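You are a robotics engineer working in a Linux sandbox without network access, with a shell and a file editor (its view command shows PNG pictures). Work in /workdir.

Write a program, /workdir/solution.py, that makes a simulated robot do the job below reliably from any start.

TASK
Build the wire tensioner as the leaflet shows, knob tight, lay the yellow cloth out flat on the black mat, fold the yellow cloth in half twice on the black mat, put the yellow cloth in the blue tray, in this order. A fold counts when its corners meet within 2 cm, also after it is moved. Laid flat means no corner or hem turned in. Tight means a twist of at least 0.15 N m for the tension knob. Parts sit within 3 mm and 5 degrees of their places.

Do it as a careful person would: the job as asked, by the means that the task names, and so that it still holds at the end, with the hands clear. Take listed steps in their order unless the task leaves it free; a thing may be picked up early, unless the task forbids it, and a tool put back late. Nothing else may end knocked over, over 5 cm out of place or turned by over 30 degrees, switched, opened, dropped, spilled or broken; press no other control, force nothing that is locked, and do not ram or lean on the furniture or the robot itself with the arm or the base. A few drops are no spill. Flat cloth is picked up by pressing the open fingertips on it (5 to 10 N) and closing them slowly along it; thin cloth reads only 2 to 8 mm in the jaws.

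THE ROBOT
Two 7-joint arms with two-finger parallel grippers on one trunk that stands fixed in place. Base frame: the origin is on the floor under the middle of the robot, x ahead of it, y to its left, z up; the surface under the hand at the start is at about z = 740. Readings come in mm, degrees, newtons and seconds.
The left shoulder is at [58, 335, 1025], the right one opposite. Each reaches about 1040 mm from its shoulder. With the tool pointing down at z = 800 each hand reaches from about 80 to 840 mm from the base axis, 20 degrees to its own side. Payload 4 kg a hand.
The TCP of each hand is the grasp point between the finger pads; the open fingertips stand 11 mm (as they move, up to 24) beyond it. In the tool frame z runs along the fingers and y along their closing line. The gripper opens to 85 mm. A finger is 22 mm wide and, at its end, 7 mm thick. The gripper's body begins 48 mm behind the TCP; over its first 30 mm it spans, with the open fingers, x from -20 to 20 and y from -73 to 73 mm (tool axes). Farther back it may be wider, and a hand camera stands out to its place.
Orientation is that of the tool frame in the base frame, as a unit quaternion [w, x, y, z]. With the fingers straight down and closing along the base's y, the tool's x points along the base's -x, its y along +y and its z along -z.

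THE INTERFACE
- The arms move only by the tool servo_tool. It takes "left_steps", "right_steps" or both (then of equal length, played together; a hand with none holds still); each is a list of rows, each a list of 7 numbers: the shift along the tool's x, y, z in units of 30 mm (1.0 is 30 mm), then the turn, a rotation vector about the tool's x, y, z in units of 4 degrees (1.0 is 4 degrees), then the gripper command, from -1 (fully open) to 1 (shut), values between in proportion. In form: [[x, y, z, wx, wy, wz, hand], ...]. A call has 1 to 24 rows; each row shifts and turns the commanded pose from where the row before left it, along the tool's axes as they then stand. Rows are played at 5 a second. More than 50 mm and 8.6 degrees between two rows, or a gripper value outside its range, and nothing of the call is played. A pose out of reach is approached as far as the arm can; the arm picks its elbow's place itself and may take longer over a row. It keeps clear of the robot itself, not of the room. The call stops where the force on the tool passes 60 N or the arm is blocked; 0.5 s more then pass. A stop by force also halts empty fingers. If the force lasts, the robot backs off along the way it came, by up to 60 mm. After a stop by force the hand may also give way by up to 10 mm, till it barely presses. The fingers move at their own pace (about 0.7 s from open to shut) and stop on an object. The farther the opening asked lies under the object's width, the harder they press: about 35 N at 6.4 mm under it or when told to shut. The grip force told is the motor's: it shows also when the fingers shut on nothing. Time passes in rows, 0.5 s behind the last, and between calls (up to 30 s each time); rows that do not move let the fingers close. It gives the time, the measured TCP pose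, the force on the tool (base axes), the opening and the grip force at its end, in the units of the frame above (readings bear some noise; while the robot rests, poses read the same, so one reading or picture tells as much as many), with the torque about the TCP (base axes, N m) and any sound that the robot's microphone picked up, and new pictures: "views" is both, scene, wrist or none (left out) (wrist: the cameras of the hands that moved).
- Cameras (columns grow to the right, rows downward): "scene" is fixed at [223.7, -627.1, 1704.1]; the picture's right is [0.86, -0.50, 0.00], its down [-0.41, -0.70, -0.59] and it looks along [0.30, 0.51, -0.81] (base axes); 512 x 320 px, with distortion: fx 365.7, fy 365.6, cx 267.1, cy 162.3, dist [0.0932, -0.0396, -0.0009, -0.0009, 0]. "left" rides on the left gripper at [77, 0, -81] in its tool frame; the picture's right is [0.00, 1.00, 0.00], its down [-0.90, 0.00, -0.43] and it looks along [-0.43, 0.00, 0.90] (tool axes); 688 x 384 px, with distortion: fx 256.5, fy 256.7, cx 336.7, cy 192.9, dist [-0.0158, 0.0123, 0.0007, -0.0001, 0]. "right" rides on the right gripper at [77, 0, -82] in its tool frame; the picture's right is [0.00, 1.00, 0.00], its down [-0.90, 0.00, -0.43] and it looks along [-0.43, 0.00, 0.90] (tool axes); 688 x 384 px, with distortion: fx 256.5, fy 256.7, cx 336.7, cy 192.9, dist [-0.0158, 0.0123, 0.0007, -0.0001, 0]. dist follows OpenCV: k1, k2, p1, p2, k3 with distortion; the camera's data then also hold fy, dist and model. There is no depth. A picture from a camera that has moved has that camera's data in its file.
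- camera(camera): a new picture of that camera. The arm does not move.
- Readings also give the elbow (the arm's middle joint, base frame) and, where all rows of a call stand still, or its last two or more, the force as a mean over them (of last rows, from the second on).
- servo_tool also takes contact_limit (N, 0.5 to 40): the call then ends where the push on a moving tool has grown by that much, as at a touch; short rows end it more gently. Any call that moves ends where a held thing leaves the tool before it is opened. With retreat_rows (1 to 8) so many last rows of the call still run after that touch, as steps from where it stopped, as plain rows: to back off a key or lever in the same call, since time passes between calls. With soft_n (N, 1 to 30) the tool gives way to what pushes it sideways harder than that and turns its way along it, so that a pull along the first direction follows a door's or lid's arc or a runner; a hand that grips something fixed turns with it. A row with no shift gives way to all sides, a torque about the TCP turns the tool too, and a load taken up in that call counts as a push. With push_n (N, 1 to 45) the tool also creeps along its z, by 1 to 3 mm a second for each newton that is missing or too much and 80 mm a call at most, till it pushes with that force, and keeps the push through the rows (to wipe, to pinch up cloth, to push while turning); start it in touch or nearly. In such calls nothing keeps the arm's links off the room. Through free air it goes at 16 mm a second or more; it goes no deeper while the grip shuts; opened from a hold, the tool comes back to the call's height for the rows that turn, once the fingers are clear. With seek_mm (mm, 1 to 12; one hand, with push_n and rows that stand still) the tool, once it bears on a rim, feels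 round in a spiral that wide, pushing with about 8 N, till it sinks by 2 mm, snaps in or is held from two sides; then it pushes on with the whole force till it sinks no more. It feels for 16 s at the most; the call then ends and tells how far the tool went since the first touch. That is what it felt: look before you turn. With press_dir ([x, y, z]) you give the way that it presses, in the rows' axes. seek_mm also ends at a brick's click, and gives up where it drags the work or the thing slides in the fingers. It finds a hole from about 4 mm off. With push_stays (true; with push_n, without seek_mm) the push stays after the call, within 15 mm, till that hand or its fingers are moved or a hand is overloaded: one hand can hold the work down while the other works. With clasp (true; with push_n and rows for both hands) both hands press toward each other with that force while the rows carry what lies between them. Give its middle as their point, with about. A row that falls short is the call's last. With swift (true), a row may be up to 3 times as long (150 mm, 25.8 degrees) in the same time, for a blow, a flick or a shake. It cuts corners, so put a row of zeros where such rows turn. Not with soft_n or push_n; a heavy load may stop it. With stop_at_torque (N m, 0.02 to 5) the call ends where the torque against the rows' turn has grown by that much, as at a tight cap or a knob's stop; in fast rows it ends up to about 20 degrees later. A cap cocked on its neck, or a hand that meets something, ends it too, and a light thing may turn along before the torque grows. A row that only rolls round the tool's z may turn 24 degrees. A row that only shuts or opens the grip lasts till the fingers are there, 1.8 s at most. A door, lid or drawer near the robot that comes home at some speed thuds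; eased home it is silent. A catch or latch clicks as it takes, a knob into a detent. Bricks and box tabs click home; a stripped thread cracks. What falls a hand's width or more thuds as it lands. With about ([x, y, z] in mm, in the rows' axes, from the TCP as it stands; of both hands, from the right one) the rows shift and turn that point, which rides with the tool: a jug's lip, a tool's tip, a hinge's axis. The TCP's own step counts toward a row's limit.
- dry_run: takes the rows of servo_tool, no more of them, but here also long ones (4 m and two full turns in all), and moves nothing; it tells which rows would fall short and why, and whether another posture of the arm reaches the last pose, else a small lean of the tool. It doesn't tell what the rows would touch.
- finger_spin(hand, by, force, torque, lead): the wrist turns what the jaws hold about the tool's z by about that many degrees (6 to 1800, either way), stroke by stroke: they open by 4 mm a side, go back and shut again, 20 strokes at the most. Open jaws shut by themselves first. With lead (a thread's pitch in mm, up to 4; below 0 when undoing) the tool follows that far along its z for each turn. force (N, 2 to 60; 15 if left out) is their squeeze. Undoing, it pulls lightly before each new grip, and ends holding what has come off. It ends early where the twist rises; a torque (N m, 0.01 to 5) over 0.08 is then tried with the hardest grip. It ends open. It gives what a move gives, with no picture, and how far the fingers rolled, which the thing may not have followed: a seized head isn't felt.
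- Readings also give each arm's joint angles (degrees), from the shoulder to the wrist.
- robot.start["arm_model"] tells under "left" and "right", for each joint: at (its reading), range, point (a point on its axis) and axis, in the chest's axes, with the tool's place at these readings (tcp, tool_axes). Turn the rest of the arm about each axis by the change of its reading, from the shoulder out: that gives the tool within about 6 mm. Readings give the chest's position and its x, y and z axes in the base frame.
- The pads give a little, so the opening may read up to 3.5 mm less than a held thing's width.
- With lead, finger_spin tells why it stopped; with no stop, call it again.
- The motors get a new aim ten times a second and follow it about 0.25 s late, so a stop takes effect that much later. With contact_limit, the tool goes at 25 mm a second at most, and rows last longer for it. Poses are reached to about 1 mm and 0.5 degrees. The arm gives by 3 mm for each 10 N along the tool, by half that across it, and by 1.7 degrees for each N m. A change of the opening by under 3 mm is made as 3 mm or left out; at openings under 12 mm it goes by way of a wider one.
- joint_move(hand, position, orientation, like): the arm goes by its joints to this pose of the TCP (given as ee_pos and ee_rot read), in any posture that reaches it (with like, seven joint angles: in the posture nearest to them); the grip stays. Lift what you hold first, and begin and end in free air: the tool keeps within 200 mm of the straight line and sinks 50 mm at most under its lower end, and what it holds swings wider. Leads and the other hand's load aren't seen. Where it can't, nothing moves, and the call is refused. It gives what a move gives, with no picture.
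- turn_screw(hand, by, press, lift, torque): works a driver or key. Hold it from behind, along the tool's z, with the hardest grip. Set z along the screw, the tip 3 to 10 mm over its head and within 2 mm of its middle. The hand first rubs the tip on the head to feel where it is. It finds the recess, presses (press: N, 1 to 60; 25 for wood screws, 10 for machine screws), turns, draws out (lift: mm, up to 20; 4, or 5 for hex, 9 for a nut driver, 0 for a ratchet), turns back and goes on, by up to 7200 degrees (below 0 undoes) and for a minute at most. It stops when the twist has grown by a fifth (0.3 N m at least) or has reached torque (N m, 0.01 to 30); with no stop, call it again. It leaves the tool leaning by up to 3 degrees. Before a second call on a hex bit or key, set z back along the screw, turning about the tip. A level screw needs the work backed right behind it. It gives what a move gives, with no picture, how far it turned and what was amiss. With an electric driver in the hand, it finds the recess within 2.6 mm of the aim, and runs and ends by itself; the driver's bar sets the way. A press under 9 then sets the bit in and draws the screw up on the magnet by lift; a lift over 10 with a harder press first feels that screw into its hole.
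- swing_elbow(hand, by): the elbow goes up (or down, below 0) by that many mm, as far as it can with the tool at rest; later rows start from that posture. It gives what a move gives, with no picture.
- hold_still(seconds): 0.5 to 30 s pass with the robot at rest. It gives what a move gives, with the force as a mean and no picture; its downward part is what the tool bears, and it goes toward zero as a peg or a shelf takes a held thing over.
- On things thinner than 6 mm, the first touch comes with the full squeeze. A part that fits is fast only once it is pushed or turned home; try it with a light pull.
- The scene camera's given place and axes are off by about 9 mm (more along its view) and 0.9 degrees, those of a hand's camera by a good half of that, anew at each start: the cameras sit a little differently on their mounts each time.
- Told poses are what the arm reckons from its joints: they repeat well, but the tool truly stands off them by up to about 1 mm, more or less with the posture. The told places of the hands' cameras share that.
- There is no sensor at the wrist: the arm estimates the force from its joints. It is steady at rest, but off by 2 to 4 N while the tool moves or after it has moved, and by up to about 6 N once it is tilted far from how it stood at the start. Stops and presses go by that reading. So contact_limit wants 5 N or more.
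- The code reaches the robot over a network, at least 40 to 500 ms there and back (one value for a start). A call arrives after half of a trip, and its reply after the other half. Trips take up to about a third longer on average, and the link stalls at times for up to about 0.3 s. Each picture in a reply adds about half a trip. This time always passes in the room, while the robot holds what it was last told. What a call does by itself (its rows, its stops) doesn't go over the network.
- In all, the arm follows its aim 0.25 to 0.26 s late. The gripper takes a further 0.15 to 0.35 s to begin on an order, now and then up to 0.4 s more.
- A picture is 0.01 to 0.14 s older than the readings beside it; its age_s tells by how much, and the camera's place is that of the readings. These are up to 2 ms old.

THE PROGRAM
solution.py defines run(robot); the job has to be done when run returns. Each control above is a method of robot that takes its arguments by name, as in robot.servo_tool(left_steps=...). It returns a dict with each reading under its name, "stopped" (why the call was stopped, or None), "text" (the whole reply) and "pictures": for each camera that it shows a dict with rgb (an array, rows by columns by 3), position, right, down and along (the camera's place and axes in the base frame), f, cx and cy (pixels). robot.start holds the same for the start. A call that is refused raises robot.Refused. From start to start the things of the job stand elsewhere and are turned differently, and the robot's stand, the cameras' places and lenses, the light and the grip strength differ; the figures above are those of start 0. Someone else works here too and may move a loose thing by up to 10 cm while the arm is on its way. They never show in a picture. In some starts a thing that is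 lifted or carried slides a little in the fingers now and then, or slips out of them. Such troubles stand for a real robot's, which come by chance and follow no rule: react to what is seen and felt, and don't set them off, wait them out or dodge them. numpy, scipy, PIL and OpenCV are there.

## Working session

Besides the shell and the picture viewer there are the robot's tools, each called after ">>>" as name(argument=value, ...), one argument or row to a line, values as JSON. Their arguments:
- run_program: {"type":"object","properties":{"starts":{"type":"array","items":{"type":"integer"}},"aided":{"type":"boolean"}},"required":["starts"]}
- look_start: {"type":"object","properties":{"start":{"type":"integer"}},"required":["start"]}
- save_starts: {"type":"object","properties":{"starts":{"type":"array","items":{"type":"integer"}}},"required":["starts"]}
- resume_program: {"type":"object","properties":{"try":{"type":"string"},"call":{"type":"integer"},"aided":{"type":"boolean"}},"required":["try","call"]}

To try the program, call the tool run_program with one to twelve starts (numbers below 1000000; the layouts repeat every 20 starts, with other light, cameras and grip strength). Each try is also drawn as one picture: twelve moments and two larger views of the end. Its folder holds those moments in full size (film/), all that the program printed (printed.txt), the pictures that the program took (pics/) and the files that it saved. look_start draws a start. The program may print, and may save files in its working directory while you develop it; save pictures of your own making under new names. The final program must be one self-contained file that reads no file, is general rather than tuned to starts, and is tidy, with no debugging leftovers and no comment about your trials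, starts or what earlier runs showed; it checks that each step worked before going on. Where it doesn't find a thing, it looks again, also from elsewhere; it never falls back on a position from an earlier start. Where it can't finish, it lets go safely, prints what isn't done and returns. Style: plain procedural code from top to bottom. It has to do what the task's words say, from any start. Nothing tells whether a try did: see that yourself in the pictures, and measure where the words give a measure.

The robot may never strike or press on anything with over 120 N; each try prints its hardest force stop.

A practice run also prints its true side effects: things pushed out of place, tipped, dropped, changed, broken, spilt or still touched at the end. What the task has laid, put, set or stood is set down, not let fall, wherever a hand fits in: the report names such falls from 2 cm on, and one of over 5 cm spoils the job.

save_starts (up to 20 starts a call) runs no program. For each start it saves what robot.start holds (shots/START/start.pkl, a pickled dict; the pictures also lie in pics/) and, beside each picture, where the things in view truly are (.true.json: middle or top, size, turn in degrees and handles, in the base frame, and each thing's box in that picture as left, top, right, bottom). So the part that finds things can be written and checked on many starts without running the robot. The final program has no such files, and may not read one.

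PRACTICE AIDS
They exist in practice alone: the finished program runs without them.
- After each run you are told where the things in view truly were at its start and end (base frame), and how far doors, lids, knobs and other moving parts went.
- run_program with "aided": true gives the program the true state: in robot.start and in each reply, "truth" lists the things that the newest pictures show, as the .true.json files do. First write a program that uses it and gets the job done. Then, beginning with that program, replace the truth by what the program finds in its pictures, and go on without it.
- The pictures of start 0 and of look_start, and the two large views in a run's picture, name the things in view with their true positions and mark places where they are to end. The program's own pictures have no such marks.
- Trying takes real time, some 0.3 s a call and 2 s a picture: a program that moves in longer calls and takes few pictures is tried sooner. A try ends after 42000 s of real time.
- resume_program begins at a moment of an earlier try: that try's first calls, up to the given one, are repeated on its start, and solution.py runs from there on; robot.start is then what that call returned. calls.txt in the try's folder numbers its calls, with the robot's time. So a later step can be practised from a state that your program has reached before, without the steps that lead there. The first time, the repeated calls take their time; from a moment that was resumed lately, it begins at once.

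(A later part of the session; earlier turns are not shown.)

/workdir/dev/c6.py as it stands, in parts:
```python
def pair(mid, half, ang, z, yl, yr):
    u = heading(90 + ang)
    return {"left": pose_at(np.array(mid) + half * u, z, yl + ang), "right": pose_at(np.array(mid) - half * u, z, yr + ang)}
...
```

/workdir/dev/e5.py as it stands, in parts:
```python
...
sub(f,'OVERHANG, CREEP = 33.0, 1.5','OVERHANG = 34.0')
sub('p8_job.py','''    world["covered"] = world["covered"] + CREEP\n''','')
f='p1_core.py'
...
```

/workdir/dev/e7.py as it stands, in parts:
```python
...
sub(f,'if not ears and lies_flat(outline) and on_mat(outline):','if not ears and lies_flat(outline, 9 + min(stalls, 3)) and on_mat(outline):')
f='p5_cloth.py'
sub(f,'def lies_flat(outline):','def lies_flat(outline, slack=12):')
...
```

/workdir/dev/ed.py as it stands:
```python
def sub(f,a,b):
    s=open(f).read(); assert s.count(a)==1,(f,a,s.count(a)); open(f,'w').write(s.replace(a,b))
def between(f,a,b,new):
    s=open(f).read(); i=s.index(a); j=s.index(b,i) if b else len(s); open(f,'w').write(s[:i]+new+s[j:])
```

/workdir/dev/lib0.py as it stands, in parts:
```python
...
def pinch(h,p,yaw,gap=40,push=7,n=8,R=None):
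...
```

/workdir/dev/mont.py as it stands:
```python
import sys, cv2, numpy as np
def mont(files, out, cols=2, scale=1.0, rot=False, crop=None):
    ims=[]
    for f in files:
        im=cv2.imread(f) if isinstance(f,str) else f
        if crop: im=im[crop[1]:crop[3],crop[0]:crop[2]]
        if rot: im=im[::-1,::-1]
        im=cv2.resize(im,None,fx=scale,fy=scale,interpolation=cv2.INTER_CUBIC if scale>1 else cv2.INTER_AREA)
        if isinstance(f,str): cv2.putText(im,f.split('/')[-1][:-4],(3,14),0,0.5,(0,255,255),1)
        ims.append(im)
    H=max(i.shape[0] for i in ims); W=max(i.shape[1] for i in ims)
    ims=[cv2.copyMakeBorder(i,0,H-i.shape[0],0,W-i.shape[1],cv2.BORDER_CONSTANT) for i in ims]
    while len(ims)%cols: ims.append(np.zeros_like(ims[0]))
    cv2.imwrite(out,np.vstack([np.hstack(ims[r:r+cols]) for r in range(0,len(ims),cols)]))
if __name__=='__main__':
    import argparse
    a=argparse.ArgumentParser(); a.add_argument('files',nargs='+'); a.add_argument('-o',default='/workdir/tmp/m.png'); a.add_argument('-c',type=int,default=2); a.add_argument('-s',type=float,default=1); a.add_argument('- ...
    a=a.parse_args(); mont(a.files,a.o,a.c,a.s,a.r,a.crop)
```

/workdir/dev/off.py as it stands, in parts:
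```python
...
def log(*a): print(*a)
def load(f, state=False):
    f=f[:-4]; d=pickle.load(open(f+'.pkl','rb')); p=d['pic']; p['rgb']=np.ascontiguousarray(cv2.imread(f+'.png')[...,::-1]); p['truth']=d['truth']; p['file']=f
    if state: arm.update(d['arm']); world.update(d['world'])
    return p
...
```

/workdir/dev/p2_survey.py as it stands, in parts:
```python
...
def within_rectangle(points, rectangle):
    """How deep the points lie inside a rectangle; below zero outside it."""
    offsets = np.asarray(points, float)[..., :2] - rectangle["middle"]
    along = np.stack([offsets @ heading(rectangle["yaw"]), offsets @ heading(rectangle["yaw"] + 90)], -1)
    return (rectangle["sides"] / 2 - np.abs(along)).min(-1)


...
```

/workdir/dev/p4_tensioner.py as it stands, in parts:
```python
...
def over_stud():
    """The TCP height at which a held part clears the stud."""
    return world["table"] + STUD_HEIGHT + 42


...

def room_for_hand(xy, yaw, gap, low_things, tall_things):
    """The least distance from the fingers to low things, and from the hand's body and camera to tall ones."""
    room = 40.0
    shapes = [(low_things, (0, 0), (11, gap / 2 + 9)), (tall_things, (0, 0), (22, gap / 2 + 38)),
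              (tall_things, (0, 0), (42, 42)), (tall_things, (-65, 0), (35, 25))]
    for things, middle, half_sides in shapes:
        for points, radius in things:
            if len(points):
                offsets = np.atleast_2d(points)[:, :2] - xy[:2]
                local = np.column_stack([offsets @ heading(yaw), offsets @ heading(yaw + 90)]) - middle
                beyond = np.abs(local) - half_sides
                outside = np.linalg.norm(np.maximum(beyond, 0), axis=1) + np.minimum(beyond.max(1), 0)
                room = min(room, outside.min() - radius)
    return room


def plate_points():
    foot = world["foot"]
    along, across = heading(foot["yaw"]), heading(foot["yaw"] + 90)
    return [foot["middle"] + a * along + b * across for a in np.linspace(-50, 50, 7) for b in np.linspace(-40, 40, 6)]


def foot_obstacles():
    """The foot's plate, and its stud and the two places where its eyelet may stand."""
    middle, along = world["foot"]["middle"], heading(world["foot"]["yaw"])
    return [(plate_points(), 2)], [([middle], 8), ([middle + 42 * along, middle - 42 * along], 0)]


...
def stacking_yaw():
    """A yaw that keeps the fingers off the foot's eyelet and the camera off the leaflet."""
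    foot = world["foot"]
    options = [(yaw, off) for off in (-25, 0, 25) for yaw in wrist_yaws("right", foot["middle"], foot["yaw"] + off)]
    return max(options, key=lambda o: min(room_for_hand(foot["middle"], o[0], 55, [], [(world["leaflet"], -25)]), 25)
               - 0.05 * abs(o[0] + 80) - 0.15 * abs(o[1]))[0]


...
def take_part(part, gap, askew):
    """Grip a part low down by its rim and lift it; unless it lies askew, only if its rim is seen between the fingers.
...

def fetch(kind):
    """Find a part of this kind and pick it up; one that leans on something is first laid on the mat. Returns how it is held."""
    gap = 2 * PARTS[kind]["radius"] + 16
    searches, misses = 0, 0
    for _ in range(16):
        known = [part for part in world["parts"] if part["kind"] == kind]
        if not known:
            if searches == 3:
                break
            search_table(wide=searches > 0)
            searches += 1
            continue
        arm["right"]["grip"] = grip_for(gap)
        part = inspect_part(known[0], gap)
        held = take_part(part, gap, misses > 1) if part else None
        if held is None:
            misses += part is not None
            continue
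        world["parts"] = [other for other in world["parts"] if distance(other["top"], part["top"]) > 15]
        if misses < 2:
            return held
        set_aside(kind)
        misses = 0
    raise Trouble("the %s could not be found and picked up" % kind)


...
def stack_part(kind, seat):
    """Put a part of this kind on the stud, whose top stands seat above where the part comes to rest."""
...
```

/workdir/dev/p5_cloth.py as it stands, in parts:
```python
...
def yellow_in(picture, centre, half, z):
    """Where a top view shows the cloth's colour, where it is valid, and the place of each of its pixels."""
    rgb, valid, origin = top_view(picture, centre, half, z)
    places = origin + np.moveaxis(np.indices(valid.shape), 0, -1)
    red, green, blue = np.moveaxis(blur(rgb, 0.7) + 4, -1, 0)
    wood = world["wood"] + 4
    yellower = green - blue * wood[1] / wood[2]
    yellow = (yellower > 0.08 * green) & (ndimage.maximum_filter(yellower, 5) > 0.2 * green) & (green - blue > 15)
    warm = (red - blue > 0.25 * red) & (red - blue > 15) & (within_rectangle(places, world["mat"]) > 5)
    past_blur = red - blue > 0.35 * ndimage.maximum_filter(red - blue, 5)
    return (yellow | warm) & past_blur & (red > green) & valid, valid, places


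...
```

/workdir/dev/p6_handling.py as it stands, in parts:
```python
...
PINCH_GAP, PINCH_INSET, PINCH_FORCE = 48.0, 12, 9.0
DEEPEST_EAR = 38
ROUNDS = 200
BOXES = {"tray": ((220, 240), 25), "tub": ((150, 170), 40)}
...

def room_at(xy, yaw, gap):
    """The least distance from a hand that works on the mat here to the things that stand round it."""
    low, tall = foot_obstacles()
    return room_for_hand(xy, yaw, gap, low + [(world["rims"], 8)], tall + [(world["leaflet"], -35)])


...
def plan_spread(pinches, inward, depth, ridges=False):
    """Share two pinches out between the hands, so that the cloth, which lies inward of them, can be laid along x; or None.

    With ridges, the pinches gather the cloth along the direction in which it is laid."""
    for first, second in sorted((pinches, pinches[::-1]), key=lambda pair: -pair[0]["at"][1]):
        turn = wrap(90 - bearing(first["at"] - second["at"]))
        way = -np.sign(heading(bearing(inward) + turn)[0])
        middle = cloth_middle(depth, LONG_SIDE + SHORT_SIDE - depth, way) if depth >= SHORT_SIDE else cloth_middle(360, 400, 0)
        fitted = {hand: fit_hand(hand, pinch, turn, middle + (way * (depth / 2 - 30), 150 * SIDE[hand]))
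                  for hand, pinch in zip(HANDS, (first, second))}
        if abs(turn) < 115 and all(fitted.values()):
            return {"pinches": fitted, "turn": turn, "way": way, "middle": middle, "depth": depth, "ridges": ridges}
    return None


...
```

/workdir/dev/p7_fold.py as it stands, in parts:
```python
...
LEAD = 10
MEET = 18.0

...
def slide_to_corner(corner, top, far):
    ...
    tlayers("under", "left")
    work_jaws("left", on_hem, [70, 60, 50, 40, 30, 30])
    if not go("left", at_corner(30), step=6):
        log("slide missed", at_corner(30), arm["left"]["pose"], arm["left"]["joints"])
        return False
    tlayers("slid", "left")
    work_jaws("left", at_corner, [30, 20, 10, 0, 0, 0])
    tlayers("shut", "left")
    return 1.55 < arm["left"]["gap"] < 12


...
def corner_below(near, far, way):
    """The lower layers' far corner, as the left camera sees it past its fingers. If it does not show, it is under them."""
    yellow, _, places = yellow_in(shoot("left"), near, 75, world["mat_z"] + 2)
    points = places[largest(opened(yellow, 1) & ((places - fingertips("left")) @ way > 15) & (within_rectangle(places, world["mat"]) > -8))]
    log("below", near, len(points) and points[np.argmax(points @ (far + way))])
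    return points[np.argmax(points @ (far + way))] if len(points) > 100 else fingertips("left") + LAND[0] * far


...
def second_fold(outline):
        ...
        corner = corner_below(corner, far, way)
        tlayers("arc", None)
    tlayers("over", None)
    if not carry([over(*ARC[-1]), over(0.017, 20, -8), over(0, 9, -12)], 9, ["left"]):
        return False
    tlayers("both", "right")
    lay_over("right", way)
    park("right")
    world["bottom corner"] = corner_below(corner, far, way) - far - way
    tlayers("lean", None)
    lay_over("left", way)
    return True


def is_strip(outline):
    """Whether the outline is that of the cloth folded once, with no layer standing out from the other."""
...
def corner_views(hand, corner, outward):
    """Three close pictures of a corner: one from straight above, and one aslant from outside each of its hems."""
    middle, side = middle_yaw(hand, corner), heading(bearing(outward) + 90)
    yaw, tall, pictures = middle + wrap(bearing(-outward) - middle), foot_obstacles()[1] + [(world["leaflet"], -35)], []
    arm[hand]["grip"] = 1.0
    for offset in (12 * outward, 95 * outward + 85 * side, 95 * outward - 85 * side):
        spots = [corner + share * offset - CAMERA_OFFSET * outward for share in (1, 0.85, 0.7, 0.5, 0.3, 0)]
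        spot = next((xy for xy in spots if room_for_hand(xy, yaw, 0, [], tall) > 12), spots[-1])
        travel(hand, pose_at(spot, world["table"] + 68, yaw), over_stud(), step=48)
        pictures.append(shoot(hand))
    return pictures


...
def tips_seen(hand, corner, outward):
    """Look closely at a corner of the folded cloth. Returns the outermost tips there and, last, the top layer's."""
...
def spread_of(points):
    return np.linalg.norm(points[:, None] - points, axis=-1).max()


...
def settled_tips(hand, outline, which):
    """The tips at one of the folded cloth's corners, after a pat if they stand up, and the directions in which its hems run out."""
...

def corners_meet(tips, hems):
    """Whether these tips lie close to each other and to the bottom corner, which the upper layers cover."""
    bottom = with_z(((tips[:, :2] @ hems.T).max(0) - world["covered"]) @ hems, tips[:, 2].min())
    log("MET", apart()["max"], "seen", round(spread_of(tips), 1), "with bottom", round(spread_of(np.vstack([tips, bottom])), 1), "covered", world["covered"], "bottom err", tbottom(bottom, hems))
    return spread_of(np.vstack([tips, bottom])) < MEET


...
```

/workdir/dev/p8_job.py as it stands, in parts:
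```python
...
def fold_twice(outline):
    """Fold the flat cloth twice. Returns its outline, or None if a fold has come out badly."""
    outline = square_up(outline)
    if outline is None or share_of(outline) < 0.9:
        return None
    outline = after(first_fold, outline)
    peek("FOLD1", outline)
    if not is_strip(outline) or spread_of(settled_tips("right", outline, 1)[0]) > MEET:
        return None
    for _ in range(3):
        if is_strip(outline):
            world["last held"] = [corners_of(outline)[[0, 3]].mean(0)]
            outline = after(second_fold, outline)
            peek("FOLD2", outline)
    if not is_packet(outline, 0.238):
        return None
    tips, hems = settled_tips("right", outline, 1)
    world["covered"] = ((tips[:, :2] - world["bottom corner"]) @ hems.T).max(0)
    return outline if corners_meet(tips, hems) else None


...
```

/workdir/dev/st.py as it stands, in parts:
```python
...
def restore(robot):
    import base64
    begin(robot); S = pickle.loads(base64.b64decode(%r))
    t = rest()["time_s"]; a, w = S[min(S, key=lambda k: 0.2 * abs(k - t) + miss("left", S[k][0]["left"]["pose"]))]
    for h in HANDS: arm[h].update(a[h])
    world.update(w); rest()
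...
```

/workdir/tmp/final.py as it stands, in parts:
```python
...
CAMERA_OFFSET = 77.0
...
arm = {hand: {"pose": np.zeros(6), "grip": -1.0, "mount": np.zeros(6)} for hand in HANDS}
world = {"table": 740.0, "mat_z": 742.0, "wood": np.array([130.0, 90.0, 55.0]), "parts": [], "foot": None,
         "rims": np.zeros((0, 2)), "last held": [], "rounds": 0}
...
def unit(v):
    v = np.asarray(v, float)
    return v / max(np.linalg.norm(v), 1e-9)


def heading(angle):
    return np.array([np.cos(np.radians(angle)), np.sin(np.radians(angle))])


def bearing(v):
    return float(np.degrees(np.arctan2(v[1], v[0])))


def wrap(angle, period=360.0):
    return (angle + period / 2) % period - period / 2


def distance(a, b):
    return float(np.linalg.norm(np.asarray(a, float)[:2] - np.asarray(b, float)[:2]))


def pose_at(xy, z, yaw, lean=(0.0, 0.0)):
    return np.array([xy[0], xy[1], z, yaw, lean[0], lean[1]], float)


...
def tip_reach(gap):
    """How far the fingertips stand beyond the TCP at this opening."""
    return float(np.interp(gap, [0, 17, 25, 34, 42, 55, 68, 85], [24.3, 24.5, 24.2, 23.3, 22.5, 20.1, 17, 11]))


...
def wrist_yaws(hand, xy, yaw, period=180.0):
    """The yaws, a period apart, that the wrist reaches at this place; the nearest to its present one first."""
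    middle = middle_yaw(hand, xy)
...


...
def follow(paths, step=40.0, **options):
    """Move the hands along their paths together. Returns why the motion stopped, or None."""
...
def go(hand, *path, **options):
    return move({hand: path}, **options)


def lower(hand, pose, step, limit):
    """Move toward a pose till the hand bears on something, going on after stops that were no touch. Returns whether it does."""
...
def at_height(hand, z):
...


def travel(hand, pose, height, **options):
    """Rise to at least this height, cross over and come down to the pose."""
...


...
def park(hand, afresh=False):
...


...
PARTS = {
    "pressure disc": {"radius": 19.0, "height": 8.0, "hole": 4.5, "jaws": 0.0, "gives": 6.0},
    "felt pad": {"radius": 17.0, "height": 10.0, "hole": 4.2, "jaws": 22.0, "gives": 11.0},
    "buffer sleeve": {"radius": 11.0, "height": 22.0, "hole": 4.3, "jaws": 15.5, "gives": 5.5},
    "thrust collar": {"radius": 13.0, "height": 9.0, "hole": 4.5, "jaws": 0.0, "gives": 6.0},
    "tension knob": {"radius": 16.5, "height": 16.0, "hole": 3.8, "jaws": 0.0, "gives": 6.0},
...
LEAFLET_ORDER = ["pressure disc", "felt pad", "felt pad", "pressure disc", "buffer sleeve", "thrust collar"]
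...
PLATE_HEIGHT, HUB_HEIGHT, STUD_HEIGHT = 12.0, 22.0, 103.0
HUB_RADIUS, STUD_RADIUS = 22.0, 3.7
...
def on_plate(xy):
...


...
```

View /workdir/tmp/m.png

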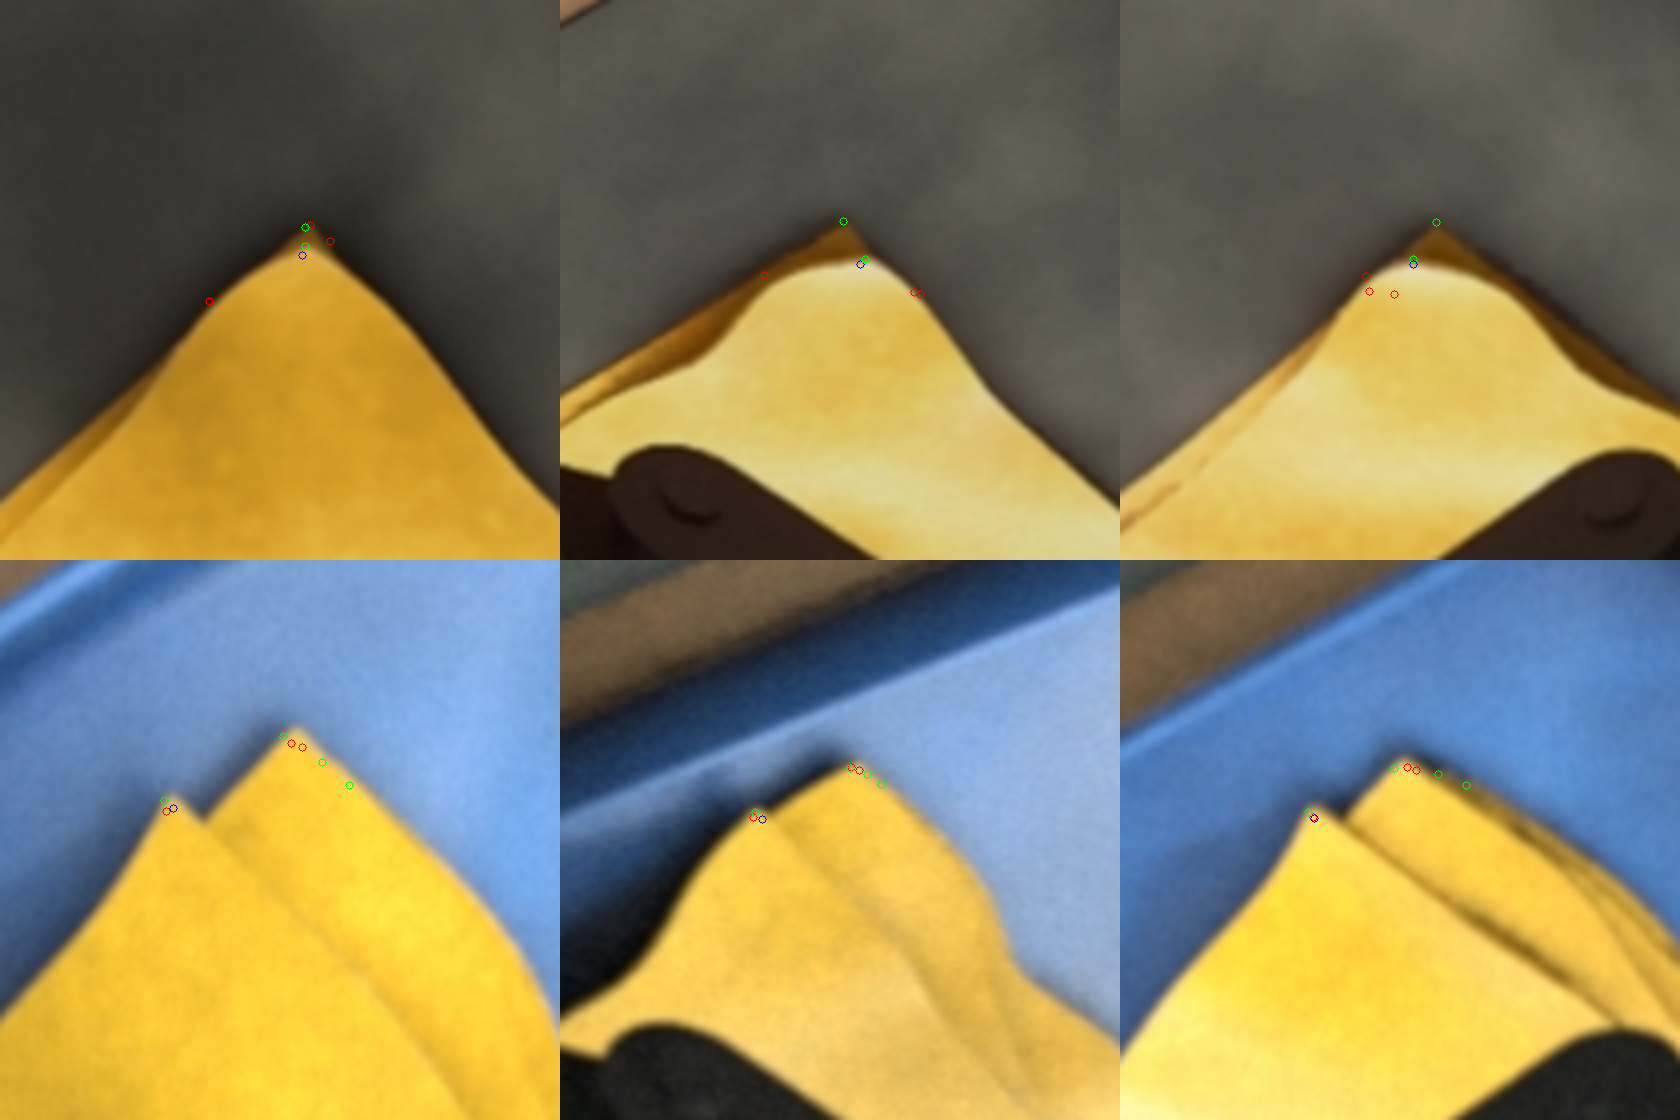

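```bash
cd /workdir/dev; cat > m9.py <<'E'
exec(open('/workdir/dev/off.py').read())
import re,ast
R=[]
for run in sys.argv[1:]:
  for f in sorted(glob.glob(f'/workdir/runs/{run}_start*/log.txt')):
    L=open(f).read().split('\n')
    for i,l in enumerate(L):
        b=re.search(r'below \[.*?\] \[(.*?)\]',l)
        if b: below=np.array([float(v) for v in b[1].split()])
        m=re.match(r'\[\d+\|\d+\|s(\d+)\] MET',l)
        if not m: continue
        s=int(m[1]); t=re.match(r'.*TIPS\d+ (\[[^\]]*\]) (\[\[.*?\]\])',L[i-1]); l1=np.array(ast.literal_eval(t[1]))
        P=[load(glob.glob(f[:-7]+'s%03d*.png'%k)[0],True) for k in (s-2,s-1,s)]
        hand=P[0]['hand']; outward=-heading(P[0]['pose'][3]); corner=P[0]['pose'][:2]+(CAMERA_OFFSET-12)*outward
        corner_views=lambda *a:P
        tips=tips_seen(hand,corner,outward); T=np.array(P[0]['truth']['yellow cloth'][0]['own_corners'])
        hems=np.array([heading(bearing(outward)+turn) for turn in (45,-45)])
        R.append(dict(name=f.split('/')[3]+':'+m[1],hand=hand,tips=tips,T=T,l1=l1,hems=hems,below=below,rel=np.array(ast.literal_eval(t[2]))))
pickle.dump(R,open('/workdir/tmp/m9_%s.pkl'%sys.argv[1],'wb'))
E
(python3 m9.py 121 & python3 m9.py 122; wait); cat > m9b.py <<'E'
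import pickle,numpy as np,sys
np.set_printoptions(precision=0,suppress=True)
R=sum((pickle.load(open(f'/workdir/tmp/m9_{r}.pkl','rb')) for r in sys.argv[1:]),[])
sp=lambda p:np.linalg.norm(p[:,None]-p,axis=-1).max()
E={'right':[],'left':[]}
for r in R:
    H=r['hems']; env=(r['tips'][:,:2]@H.T).max(0)
    if r['hand']=='right': cov=env-H@r['below']
    r['cov']=cov; r['env']=env
    e=H@r['l1'][:2]-(env-cov); te=(r['T'][:,:2]@H.T).max(0)-env
    if sp(r['T'])<28: E[r['hand']].append([*e,*te])
for h in E: print(h,len(E[h]),np.median(E[h],0).round(1).tolist(),np.std(E[h],0).round(1).tolist())
def est(r,om,ot,both):
    o=np.array(om if r['hand']=='right' else ot); H=r['hems']
    bs=[np.append((r['env']-r['cov']+o+d)@H,r['tips'][:,2].min()) for d in both]
    return sp(np.vstack([r['tips'],*bs]))
for om,ot,both in (((-1,-1),(-1,-1),[(0,0)]),((-1,1),(-1,1),[(0,0)]),((-1,1),(-1,3),[(0,0)]),((-1,0),(-1,0),[(0,-2),(0,2)]),((-1,0),(-1,1),[(0,-3),(0,3)]),((-1,0),(-1,0),[(0,-3),(0,3)])):
    e=np.array([est(r,om,ot,both) for r in R]); t=np.array([sp(r['T']) for r in R]); k=(t<28)&(e<28)
    print(om,ot,both,'err mean %.1f sd %.1f'%((t-e)[k].mean(),(t-e)[k].std()),[(M,int((e<M).sum()),int(((e<M)&(t>20)).sum()),int(((e<M)&(t>18.5)).sum())) for M in (16,17,18,19)],len(R),(t<=20).sum())
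for r in R:
    if sp(r['T'])>17.5 and est(r,(-1,0),(-1,0),[(0,-3),(0,3)])<21: print(r['name'],r['hand'],round(sp(r['T']),1),round(est(r,(-1,-1),(-1,-1),[(0,0)]),1),round(est(r,(-1,0),(-1,0),[(0,-3),(0,3)]),1),r['rel'].tolist())
E
python3 m9b.py 121 122
```

```text
right 49 [0.6, 2.2, 0.3, -0.6] [1.6, 3.2, 1.0, 1.0]
left 36 [-0.3, 2.9, 1.2, 0.7] [2.4, 3.1, 0.9, 0.6]
(-1, -1) (-1, -1) [(0, 0)] err mean -0.1 sd 2.7 [(16, 59, 3, 4), (17, 69, 3, 4), (18, 73, 3, 5), (19, 76, 4, 6)] 90 79
(-1, 1) (-1, 1) [(0, 0)] err mean 0.2 sd 2.7 [(16, 57, 3, 4), (17, 70, 3, 4), (18, 75, 3, 5), (19, 76, 3, 5)] 90 79
(-1, 1) (-1, 3) [(0, 0)] err mean 0.2 sd 2.8 [(16, 58, 3, 4), (17, 67, 3, 4), (18, 74, 3, 5), (19, 76, 3, 5)] 90 79
(-1, 0) (-1, 0) [(0, -2), (0, 2)] err mean -0.7 sd 2.8 [(16, 55, 3, 4), (17, 63, 3, 4), (18, 70, 3, 5), (19, 75, 3, 5)] 90 79
(-1, 0) (-1, 1) [(0, -3), (0, 3)] err mean -1.0 sd 2.5 [(16, 53, 3, 4), (17, 58, 3, 4), (18, 65, 3, 5), (19, 71, 3, 5)] 90 79
(-1, 0) (-1, 0) [(0, -3), (0, 3)] err mean -1.0 sd 2.6 [(16, 54, 3, 4), (17, 59, 3, 4), (18, 67, 3, 5), (19, 71, 3, 5)] 90 79
121_start125:129 left 17.7 13.2 13.4 [[0, -7, 1], [9, -5, 3], [6, -16, 3]]
121_start128:157 right 17.8 19.9 19.9 [[3, 4, 4], [4, -6, 3], [10, -11, 10]]
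121_start130:230 left 19.3 10.5 12.1 [[1, -4, 1], [11, -4, 1], [7, -16, 7]]
121_start137:219 left 21.1 19.4 19.4 [[4, 2, 2], [13, 12, 3], [8, -8, 3]]
122_start134:199 left 18.9 20.4 20.4 [[-3, -2, -1], [-4, -17, 8], [-8, -9, 2]]
122_start138:309 right 29.8 14.3 14.3 [[2, -3, 5], [-28, -1, 0], [-8, -5, 7]]
122_start138:326 left 28.9 12.7 12.7 [[0, -5, 5], [-26, 7, 0], [-9, -6, 6]]
122_start139:240 left 17.7 16.4 17.9 [[-1, -6, 1], [-2, -10, 3], [-3, -13, 12]]
122_start139:315 right 18.7 17.5 17.7 [[-1, -1, 2], [-1, -4, 7], [-4, -7, 17]]
122_start140:183 right 129.2 13.2 13.6 [[6, -11, 2], [-96, -86, 6], [1, -7, 3]]
122_start149:258 left 18.1 17.2 17.2 [[4, -4, 0], [10, 5, 5], [6, -13, 3]]
122_start150:158 left 23.6 18.3 20.6 [[3, -3, 1], [6, -8, 4], [0, -23, 6]]
122_start150:216 right 17.7 18.5 18.5 [[-1, 2, 1], [6, -6, 7], [5, -13, 8]]
```

```bash
cd /workdir/dev; python3 - <<'E'
import re,glob,numpy as np
D=[]
for f in glob.glob('/workdir/runs/1[012]*_start*/log.txt'):
    for l in open(f):
        if 'pinched' in l and 'left' in l and 'right' in l:
            a=[np.array([float(v) for v in x.split(',')]) for x in re.findall(r'array\(\[(.*?)\]',l)]
            if len(a)==2: D.append((round(np.linalg.norm(a[0][:2]-a[1][:2])),f.split('/')[3],l.split(']')[0],a[0][3:].tolist(),a[1][3:].tolist()))
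D.sort(); print(len(D))
for d in D[:30]: print(d)
E
grep -l "other arm" /workdir/runs/*/log.txt | tail -20; grep -h "other arm" /workdir/runs/1[012]*/log.txt | cut -c1-140
```

```text
990
(89, '121_start125', '[1498|3124|s200', [235.0, -1.0, -0.0], [-176.0, 1.0, 0.0])
(109, '122_start134', '[1726|3143|s217', [206.0, -1.0, -0.0], [-215.0, 1.0, -0.0])
(118, '104_start97', '[1504|2571|s193', [220.0, -1.0, -0.0], [-176.0, 0.0, -0.0])
(118, '122_start135', '[1454|2852|s182', [202.0, -3.0, -1.0], [-179.0, 3.0, 0.0])
(119, '104_start92', '[578|909|s86', [203.0, -0.0, -0.0], [-162.0, 0.0, -0.0])
(119, '122_start142', '[834|1639|s127', [120.0, -0.0, -1.0], [-72.0, 0.0, -0.0])
(120, '110_start119', '[603|867|s73', [229.0, 0.0, -1.0], [-165.0, -0.0, -1.0])
(120, '122_start138', '[1035|1780|s146', [176.0, -1.0, 0.0], [-217.0, 1.0, -0.0])
(122, '101_start81', '[977|1804|s138', [193.0, -0.0, -0.0], [-39.0, 0.0, -0.0])
(122, '121_start129', '[602|1172|s75', [232.0, -0.0, -1.0], [-157.0, 0.0, -0.0])
(122, '122_start140', '[1777|3439|s227', [145.0, -1.0, -1.0], [-223.0, 1.0, -1.0])
(123, '110_start117', '[1178|1985|s155', [90.0, -0.0, 1.0], [-229.0, 0.0, -2.0])
(123, '121_start129', '[987|2072|s132', [163.0, 0.0, -0.0], [-62.0, 0.0, -0.0])
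(124, '122_start138', '[1818|3138|s243', [185.0, -0.0, -0.0], [-197.0, 0.0, -0.0])
(125, '104_start87', '[903|1731|s125', [139.0, -0.0, -0.0], [-69.0, 1.0, -1.0])
(125, '104_start89', '[496|866|s76', [185.0, 0.0, -0.0], [-176.0, 0.0, -0.0])
(125, '104_start95', '[1599|2946|s169', [228.0, -0.0, 0.0], [-139.0, -0.0, -0.0])
(125, '110_start113', '[1739|3062|s238', [183.0, -0.0, -0.0], [-194.0, 0.0, -0.0])
(126, '101_start86', '[917|1581|s98', [214.0, 0.0, -0.0], [-180.0, 0.0, -0.0])
(126, '107_start109', '[199|296|s28', [83.0, -0.0, -0.0], [-121.0, -0.0, -0.0])
(126, '122_start135', '[1546|3059|s188', [226.0, -0.0, -0.0], [-136.0, -0.0, -1.0])
(126, '122_start141', '[1633|3028|s227', [128.0, -0.0, -0.0], [-69.0, 0.0, -0.0])
(127, '110_start121', '[596|941|s85', [201.0, 0.0, -0.0], [-176.0, 0.0, -0.0])
(128, '105_start106', '[755|1254|s80', [276.0, -0.0, -0.0], [-116.0, 11.0, -6.0])
(128, '122_start135', '[2167|4329|s249', [98.0, -0.0, -1.0], [-83.0, 0.0, -0.0])
(128, '122_start138', '[1594|2715|s225', [206.0, -0.0, -0.0], [-186.0, 0.0, -0.0])
(130, '110_start114', '[1231|2160|s178', [255.0, -0.0, -0.0], [-113.0, 0.0, -1.0])
(130, '110_start115', '[1180|2185|s151', [102.0, -1.0, -1.0], [-261.0, -0.0, -0.0])
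(130, '122_start135', '[1349|2645|s172', [64.0, 0.0, -0.0], [-163.0, -0.0, -1.0])
(131, '122_start139', '[605|1052|s71', [237.0, -0.0, -0.0], [-133.0, 0.0, -1.0])
/workdir/runs/024_start0/log.txt
/workdir/runs/104_start90/log.txt
/workdir/runs/105_start106/log.txt
/workdir/runs/110_start115/log.txt
/workdir/runs/110_start117/log.txt
/workdir/runs/121_start125/log.txt
/workdir/runs/122_start135/log.txt
/workdir/runs/122_start140/log.txt
/workdir/runs/122_start150/log.txt
[507|903|s70] !! stopped in row 7 (left hand): the arm was blocked (arm near the other arm); the commanded pose is now the measured one
[765|1286|s80] !! stopped in row 3 (left hand): the arm was blocked (arm near the other arm); the commanded pose is now the measured one
[767|1293|s80] !! stopped in row 1 (left hand): the arm was blocked (arm near the other arm); the commanded pose is now the measured one
[2289|4217|s279] !! stopped in row 1 (left hand): the arm was blocked (hand on the other arm); the commanded pose is now the measured one
[1186|2012|s155] !! stopped in row 9 (left hand): the arm was blocked (forearm on the other arm); the commanded pose is now the measured one
[1501|3138|s200] !! stopped in row 1 (left hand): the arm was blocked (hand on the other arm); the commanded pose is now the measured one
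[1458|2863|s182] !! stopped in row 18 (left hand): the force on the tool passed its limit at 62 N (the readings are from after the stop) (ha
[1468|2889|s182] !! stopped in row 3 (left hand): the arm was blocked (hand on the other arm); the commanded pose is now the measured one
[2265|4379|s268] !! stopped in row 1 (left hand): the arm was blocked (arm near the other arm); the commanded pose is now the measured one
[606|950|s75] !! stopped in row 8 (left hand): the arm was blocked (arm near the other arm); the commanded pose is now the measured one
[626|963|s75] !! stopped in row 14 (left hand): the arm was blocked (arm near the other arm); the commanded pose is now the measured one
```

```bash
cd /workdir/dev; for x in 104_start90 110_start115 110_start117 122_start140 122_start150; do echo == $x; grep -B3 -A1 "other arm" /workdir/runs/$x/log.txt | cut -c1-250; done; python3 - <<'E'
import re,glob,numpy as np
D=[]
for f in glob.glob('/workdir/runs/1[012]*_start*/log.txt'):
    L=open(f).read().split('\n'); last=None
    for i,l in enumerate(L):
        m=re.search(r'VIEW \[\[.*\]\] ([\d.]+)',l)
        if m: last=float(m[1])
        if 'pinched' in l and 'left' in l and 'right' in l:
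            a=[np.array([float(v) for v in x.split(',')]) for x in re.findall(r'array\(\[(.*?)\]',l)]
            n=[re.search(r'VIEW \[\[.*\]\] ([\d.]+)',x) for x in L[i:i+12]]; n=[float(x[1]) for x in n if x]
            if len(a)==2 and n and last and last<0.99: D.append((np.linalg.norm(a[0][:2]-a[1][:2]),last,n[0]))
D=np.array(D)
for lo,hi in ((0,125),(125,135),(135,145),(145,155),(155,165),(165,180),(180,200),(200,260)):
    k=(D[:,0]>=lo)&(D[:,0]<hi); print(lo,hi,k.sum(),D[k,1].mean().round(2),D[k,2].mean().round(2),(D[k,2]>0.8).mean().round(2))
E
```

```text
== 104_start90
[490|880|s68] pinched [('left', 0.0, array([764., 131., 767.,  46.,   3.,  -3.])), ('right', 8.8, array([ 514.,  -61.,  769., -132.,    1.,   -0.]))]
[500|899|s70] VIEW [[789, 145, 741], [531, 172, 743], [546, -66, 743], [646, 63, 744]] 0.63 787.0 [85.1, 85.1]
[500|899|s70] choice 0.6 0 0.53 False (True, 95, np.float64(-1.0), 340.0, False)
[507|903|s70] !! stopped in row 7 (left hand): the arm was blocked (arm near the other arm); the commanded pose is now the measured one
[507|903|s70] hover missed [(array([717.8, 159.5, 905.7,  98.7,  -1.9,   1. ]), {'at': array([752.5, 136.8]), 'line': -169.4450925428865, 'gap': 48.0, 'share': 1.0, 'yaw': np.float64(100.5549074571135)}), (array([ 554.9,  120.3,  905.4, -108.1,    1.
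== 110_start115
[2278|4212|s279] VIEW [[542, -179, 751], [465, -85, 743], [542, 176, 753], [475, 102, 743]] 0.36 782.0 [85.0, 85.0]
[2278|4212|s279] flat? [173.4 -16.3 157.3 119.5] False 23.9 0.345 [np.float64(3.2), np.float64(0.2), np.float64(82.2), np.float64(3.7), np.float64(2.4), np.float64(1.7)]
[2278|4212|s279] choice 0.35 0 0.09 False (True, -3, np.float64(-1.0), 340.0, False)
[2289|4217|s279] !! stopped in row 1 (left hand): the arm was blocked (hand on the other arm); the commanded pose is now the measured one
[2289|4217|s279] hover missed [(array([478.6,  68.5, 793.8, 209.1,  -1.7,   0. ]), {'at': array([478.5,  65.9]), 'line': -61.52569148385616, 'gap': 48.0, 'share': 1.0, 'yaw': np.float64(208.47430851614385)}), (array([ 485.4,  -59.1,  794.2, -202. ,  
== 110_start117
[1165|1963|s155] flat? [ 12.  244.9   0.2 183.5] False 14.5 0.348 [np.float64(3.6), np.float64(3.5), np.float64(1.2), np.float64(1.5), np.float64(8.9), np.float64(4.2), np.float64(0.2)]
[1165|1963|s155] choice 0.35 0 0.53 False (True, 68, np.float64(1.0), 340.0, False)
[1178|1985|s155] pinched [('left', 2.3, array([500.,  -3., 768.,  90.,  -0.,   1.])), ('right', 4.9, array([ 385.,  -47.,  768., -229.,    0.,   -2.]))]
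[1186|2012|s155] !! stopped in row 9 (left hand): the arm was blocked (forearm on the other arm); the commanded pose is now the measured one
[1186|2012|s155] short [(array([ 175.,   91., 1113.,  159.,    0.,    0.]), array([ 503.,   20., 1016.,   92.,   -1.,    1.]), array([ 62.,  40.,  56.,  68., -34.,  88.,  77.])), (array([ 175.,  -31., 1113., -160.,    0.,    0.]), array([ 393.,  -41.
== 122_start140
[2262|4370|s268] short [(array([ 757.,  184., 1115.,  179.,   -4.,  -20.]), array([563., -11., 785., 267.,   0.,  -0.]), array([   9.,   72.,  -68.,   67.,   65.,   78., -156.])), (array([ 754.,   42., 1115., -192.,   15.,  -28.]), array([ 691.,  -13
[2264|4374|s268] short [(array([ 757.,  184., 1115.,  179.,   -4.,  -20.]), array([548.,   9., 904., 267.,   0.,  -0.]), array([   6.,   64.,  -76.,   66.,   60.,   88., -155.])), (array([ 754.,   42., 1115., -192.,   15.,  -28.]), array([ 676.,    4
[2264|4377|s268] short [(array([ 757.,  184., 1115.,  179.,   -4.,  -20.]), array([547.,  11., 913., 267.,   0.,  -0.]), array([   6.,   63.,  -76.,   66.,   60.,   89., -154.])), (array([ 754.,   42., 1115., -192.,   15.,  -28.]), array([ 675.,    5
[2265|4379|s268] !! stopped in row 1 (left hand): the arm was blocked (arm near the other arm); the commanded pose is now the measured one
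[2265|4379|s268] short [(array([ 757.,  184., 1115.,  179.,   -4.,  -20.]), array([547.,  11., 913., 267.,   0.,  -0.]), array([   6.,   63.,  -76.,   66.,   60.,   89., -154.])), (array([ 754.,   42., 1115., -192.,   15.,  -28.]), array([ 675.,    5
== 122_start150
[598|946|s75] VIEW [[787, 153, 741], [496, 154, 743], [497, -58, 791], [696, 76, 743]] 0.5 791.0 [84.8, 84.8]
[598|946|s75] flat? [ 91.5 155.9  47.3  76.1] False 14.2 0.49 [np.float64(6.2), np.float64(0.9), np.float64(5.3), np.float64(3.8)]
[598|947|s75] choice 0.49 0 0.75 True (True, 89, np.float64(-1.0), 340.0, False)
[606|950|s75] !! stopped in row 8 (left hand): the arm was blocked (arm near the other arm); the commanded pose is now the measured one
[606|950|s75] hover again left [ 11.8  76.4 -76.9   8.5  74.7 101.3  60.5] [748.9 146.8 889.1  99.3  -0.4  -0.1] [754.3 144.2 793.9  99.3   0.    0. ]
[611|954|s75] posture left [ -71.    49.7 -112.9   98.2   45.7  101.6   49.4] [ 380.1  431.1 1059.7   90.2   -0.2   -0. ]
[616|956|s75] hover again right [ 35.3  58.5 -27.9  44.4  23.2  80.7  22.7] [ 529.2  132.3  892.1 -102.7    0.8    0.2] [ 527.9  140.2  793.9 -103.1    0.     0. ]
[620|958|s75] posture right [-40.7   5.1 -25.5  99.1   2.3  76.2 104.8] [ 379.5 -429.2 1060.6  -90.    -0.2   -0. ]
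[626|963|s75] !! stopped in row 14 (left hand): the arm was blocked (arm near the other arm); the commanded pose is now the measured one
[626|963|s75] hover missed [(array([728.3, 159.5, 894. ,  98.5,   0.1,   0.7]), {'at': array([754.3, 144.2]), 'line': -170.6883295921597, 'gap': 48.0, 'share': 1.0, 'beyond': 60.0, 'yaw': np.float64(99.3116704078403)}), (array([ 517.6,  106. ,  895.7
0 125 16 0.5 0.63 0.12
125 135 20 0.6 0.71 0.15
135 145 26 0.57 0.77 0.46
145 155 22 0.66 0.76 0.59
155 165 37 0.61 0.75 0.49
165 180 68 0.59 0.8 0.5
180 200 68 0.6 0.81 0.59
200 260 120 0.6 0.79 0.65
```

```bash
cd /workdir/dev; grep -E "\] (stud|search)" /workdir/runs/122_start145/log.txt | cut -c1-130 | head -12
python3 - <<'E'
from ed import *
# tensioner
between('p4_tensioner.py','def foot_obstacles():','def stacking_yaw():','''def foot_obstacles():
    """The low things, which are the foot's plate and the two places where its eyelet may stand, and the tall one, its stud."""
    middle, along = world["foot"]["middle"], heading(world["foot"]["yaw"])
    return [(plate_points(), 2), ([middle + 42 * along, middle - 42 * along], 12)], [([middle], 8)]


def picking_yaw(part, gap):
    """The yaw that leaves the most room round the hand at this part; of equally good ones, one that needs little turning."""
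    low, tall = foot_obstacles()
    if on_plate(part["top"]):
        low[0] = ([world["foot"]["middle"]], HUB_RADIUS)
    low += [([other["top"]], other["radius"]) for other in world["parts"] if distance(other["top"], part["top"]) > 15]
    tall.append((world["leaflet"], -25))
    target = stacking_yaw()
    return max(wrist_yaws("right", part["top"], 0.0, 10.0),
               key=lambda yaw: min(room_for_hand(part["top"], yaw, gap, low, tall), 18) - 0.02 * abs(yaw - target))


''')
E
cat ed.py; grep -n "foot_obstacles" p*.py; grep -n -A3 "def stacking_yaw" p4_tensioner.py
```

```text
[66|55|s18] search [('pressure disc', [484.0, -293.0], np.float64(0.96)), ('pressure disc', [309.0, -317.0], np.float64(0.96)), ('
[72|60|s20] stud [ 412.2 -462.1] [ 412.  -461.9  761.8] 0.7835623621940613 [ 411.7 -461.7  842.8] 0.9024130702018738 0.0
[85|72|s24] stud [ 412.2 -461.9] [ 411.9 -461.9  761.8] 0.8258571028709412 [ 411.6 -461.6  842.8] 0.9570403695106506 0.0
[115|101|s30] stud [ 412.3 -462.1] [ 411.8 -462.3  761.8] 0.7738231420516968 [ 411.7 -461.8  842.8] 0.9634562730789185 0.0
[142|132|s36] stud [ 412.1 -461.9] [ 411.6 -462.2  761.8] 0.6997618675231934 [ 411.4 -461.6  842.8] 0.9564942121505737 0.0
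[171|170|s42] stud [ 412.1 -462.2] [ 411.2 -462.2  761.8] 0.7283693552017212 [ 411.5 -461.9  842.8] 0.8341229557991028 0.0
[201|207|s48] stud [ 412.  -462.1] [ 412.  -462.1  761.8] 0.49878352880477905 [ 411.5 -461.8  842.8] 0.954808235168457 0.0
[228|240|s54] stud [ 412. -462.] [ 411.5 -462.   761.8] 0.5957837700843811 [ 411.4 -461.5  842.8] 0.900802493095398 0.0
[253|272|s60] stud [ 412.2 -462. ] [ 411.6 -462.1  761.8] 0.5766932368278503 [ 413.  -462.9  842.8] 0.817384660243988 0.0
def sub(f,a,b):
    s=open(f).read(); assert s.count(a)==1,(f,a,s.count(a)); open(f,'w').write(s.replace(a,b))
def between(f,a,b,new):
    s=open(f).read(); i=s.index(a); j=s.index(b,i) if b else len(s); open(f,'w').write(s[:i]+new+s[j:])
p4_tensioner.py:62:def foot_obstacles():
p4_tensioner.py:70:    low, tall = foot_obstacles()
p6_handling.py:43:    low, tall = foot_obstacles()
p7_fold.py:216:    yaw, tall, pictures = middle + wrap(bearing(-outward) - middle), foot_obstacles()[1] + [(world["leaflet"], -35)], []
80:def stacking_yaw():
81-    """A yaw that keeps the fingers off the foot's eyelet and the camera off the leaflet."""
82-    foot = world["foot"]
83-    options = [(yaw, off) for off in (-25, 0, 25) for yaw in wrist_yaws("right", foot["middle"], foot["yaw"] + off)]
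```

```bash
cd /workdir/dev; python3 - <<'E'
import glob,pickle
last=None
for f in sorted(glob.glob('/workdir/runs/122_start145/s*.pkl')):
    t=pickle.load(open(f,'rb'))['truth'].get('tensioner foot')
    if t:
        p=[round(v) for v in (t[0].get('middle') or t[0].get('top'))[:2]]
        if last is None or abs(p[0]-last[0])+abs(p[1]-last[1])>3: print(f.split('/')[-1],p); last=p
E
python3 - <<'E'
from ed import *
between('p4_tensioner.py','def foot_obstacles():','def stacking_yaw():','''def eyelet_places():
    """The two places where the foot's eyelet may stand."""
    return [world["foot"]["middle"] + 42 * heading(world["foot"]["yaw"] + turn) for turn in (0, 180)]


def picking_yaw(part, gap):
    """The yaw that leaves the most room round the hand at this part; of equally good ones, one that needs little turning."""
    middle, target = world["foot"]["middle"], stacking_yaw()
    low = [([middle], HUB_RADIUS) if on_plate(part["top"]) else (plate_points(), 2), (eyelet_places(), 12)]
    low += [([other["top"]], other["radius"]) for other in world["parts"] if distance(other["top"], part["top"]) > 15]
    tall = [([middle], 8), (world["leaflet"], -25)]
    return max(wrist_yaws("right", part["top"], 0.0, 10.0),
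               key=lambda yaw: min(room_for_hand(part["top"], yaw, gap, low, tall), 18) - 0.02 * abs(yaw - target))


''')
sub('p4_tensioner.py','''def fetch(kind):
    """Find a part of this kind and pick it up; one that leans on something is first laid on the mat. Returns how it is held."""
''','''def slide_clear(part):
    """If the part lies against the foot's plate, press the shut fingertips on it and draw it away from there."""
    top = part["top"]
    if on_plate(top) or within_rectangle(top, world["foot"]) < -part["radius"] - 15:
        return
    away = unit(top[:2] - min(plate_points(), key=lambda point: distance(point, top)))
    away = heading(bearing(away) - wrap(bearing(away) - world["foot"]["yaw"], 90))
    goal, yaw = top[:2] + 26 * away, picking_yaw(part, 0)
    goal[0] = max(goal[0], world["mat"]["middle"][0] - world["mat"]["sides"][0] / 2)
    arm["right"]["grip"] = 1.0
    if travel("right", pose_at(top[:2] + 3 * away, top[2] + tip_reach(0) + 10, yaw), over_stud(), within=1.5):
        lower("right", at_height("right", top[2] + tip_reach(0) - 2), 4, 7)
        here = arm["right"]["pose"]
        follow({"right": [here] * 3 + [pose_at(goal, *here[2:4])]}, 4, push_n=6)
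        log("SLID CLEAR", top, goal, here, arm["right"]["pose"])
    go("right", at_height("right", over_stud()))


def fetch(kind):
    """Find a part of this kind and pick it up; one that leans on something is first laid on the mat. Returns how it is held."""
''')
sub('p4_tensioner.py','''        held = take_part(part, gap, misses > 1) if part else None
        if held is None:
            misses += part is not None
            continue
''','''        if part is None:
            continue
        held = take_part(part, gap, misses > 1)
        if held is None:
            misses += 1
            slide_clear(part)
            continue
''')
sub('p6_handling.py','''    low, tall = foot_obstacles()
    return room_for_hand(xy, yaw, gap, low + [(world["rims"], 8)], tall + [(world["leaflet"], -35)])
''','''    return room_for_hand(xy, yaw, gap, [(plate_points(), 2), (world["rims"], 8)], tall_things())
''')
sub('p6_handling.py','''def room_at(xy, yaw, gap):''','''def tall_things():
    return [([world["foot"]["middle"]], 8), (eyelet_places(), 0), (world["leaflet"], -35)]


def room_at(xy, yaw, gap):''')
sub('p4_tensioner.py','def room_for_hand(xy, yaw, gap, low_things, tall_things):','def room_for_hand(xy, yaw, gap, low, tall):')
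sub('p4_tensioner.py','''    shapes = [(low_things, (0, 0), (11, gap / 2 + 9)), (tall_things, (0, 0), (22, gap / 2 + 38)),
              (tall_things, (0, 0), (42, 42)), (tall_things, (-65, 0), (35, 25))]''','''    shapes = [(low, (0, 0), (11, gap / 2 + 9)), (tall, (0, 0), (22, gap / 2 + 38)), (tall, (0, 0), (42, 42)), (tall, (-65, 0), (35, 25))]''')
sub('p7_fold.py','''    yaw, tall, pictures = middle + wrap(bearing(-outward) - middle), foot_obstacles()[1] + [(world["leaflet"], -35)], []''','''    yaw, pictures = middle + wrap(bearing(-outward) - middle), []''')
sub('p7_fold.py','room_for_hand(xy, yaw, 0, [], tall) > 12','room_for_hand(xy, yaw, 0, [], tall_things()) > 12')
sub('p7_fold.py','world["table"] + 68, yaw','world["table"] + 71, yaw')
# cloth
sub('p5_cloth.py','''    """Where a top view shows the cloth's colour, where it is valid, and the place of each of its pixels."""''','''    """Where a top view shows the cloth's colour, where it is well clear of the fingers, and the place of each of its pixels."""''')
sub('p5_cloth.py','& (red > green) & valid, valid, places','& (red > green), valid, places')
sub('p7_fold.py','corner_below(corner, far, way) - far - way','corner_below(corner, far, way) - far + way')
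sub('p7_fold.py','MEET = 18.0','MEET = 17.0')
sub('p7_fold.py','return 1.55 < arm["left"]["gap"] < 12','return 1.8 < arm["left"]["gap"] < 12')
sub('p7_fold.py','''def corners_meet(tips, hems):''','''def ends_meet(outline):
    """Whether, at both ends of the cloth folded once, the upper layer's tip lies close to the outermost ones."""
    for hand, which in (("left", 2), ("right", 1)):
        tips = settled_tips(hand, outline, which)[0]
        log("END", hand, np.linalg.norm(tips - tips[-1], axis=1).max().round(1))
        if np.linalg.norm(tips - tips[-1], axis=1).max() > MEET:
            return False
    return True


def corners_meet(tips, hems):''')
sub('p8_job.py','''    if not is_strip(outline) or spread_of(settled_tips("right", outline, 1)[0]) > MEET:''','''    if not (is_strip(outline) and ends_meet(outline)):''')
sub('p6_handling.py','''    for first, second in sorted((pinches, pinches[::-1]), key=lambda pair: -pair[0]["at"][1]):''','''    if distance(*(pinch["at"] + (pinch["share"] - 0.5) * pinch["gap"] * heading(pinch["line"]) for pinch in pinches)) < HANDS_APART:
        return None
    for first, second in sorted((pinches, pinches[::-1]), key=lambda pair: -pair[0]["at"][1]):''')
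sub('p6_handling.py','DEEPEST_EAR = 38\n','HANDS_APART = 145\nDEEPEST_EAR = 38\n')
E
grep -n -A8 "def within_rectangle" p2_survey.py
cat > c52.py <<'E'
def run(robot):
    global bot
    bot = robot
    restore(robot)
    try:
        seat = STUD_HEIGHT - HUB_HEIGHT - sum(PARTS[k]["height"] for k in LEAFLET_ORDER[:-1])
        world["parts"] = []
        stack_part("thrust collar", seat)
        log("STACKED")
    except Trouble as r: log("TROUBLE", r)
    park("right")
E
python3 st.py 122_start143 s061; ./go.sh c52.py 'V=0'; python3 strip.py | tail -12
```

```text
35:def within_rectangle(points, rectangle):
36-    """How deep the points lie inside a rectangle; below zero outside it."""
37-    offsets = np.asarray(points, float)[..., :2] - rectangle["middle"]
38-    along = np.stack([offsets @ heading(rectangle["yaw"]), offsets @ heading(rectangle["yaw"] + 90)], -1)
39-    return (rectangle["sides"] / 2 - np.abs(along)).min(-1)
40-
41-
42-def find_mat(pictures):
43-    """The big dark rectangle on the wooden top, or None."""
122_start143 246.9 [['199', '246.9', 's'], ['200', '247.0', 's']]
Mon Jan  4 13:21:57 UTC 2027
undefined: []
unused: []
long lines: [222, 737, 893, 1555, 1845, 1975, 2084, 2164, 2211] lines 2317Traceback (most recent call last):
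  File "<stdin>", line 6, in <module>
TypeError: 'NoneType' object is not subscriptable
```

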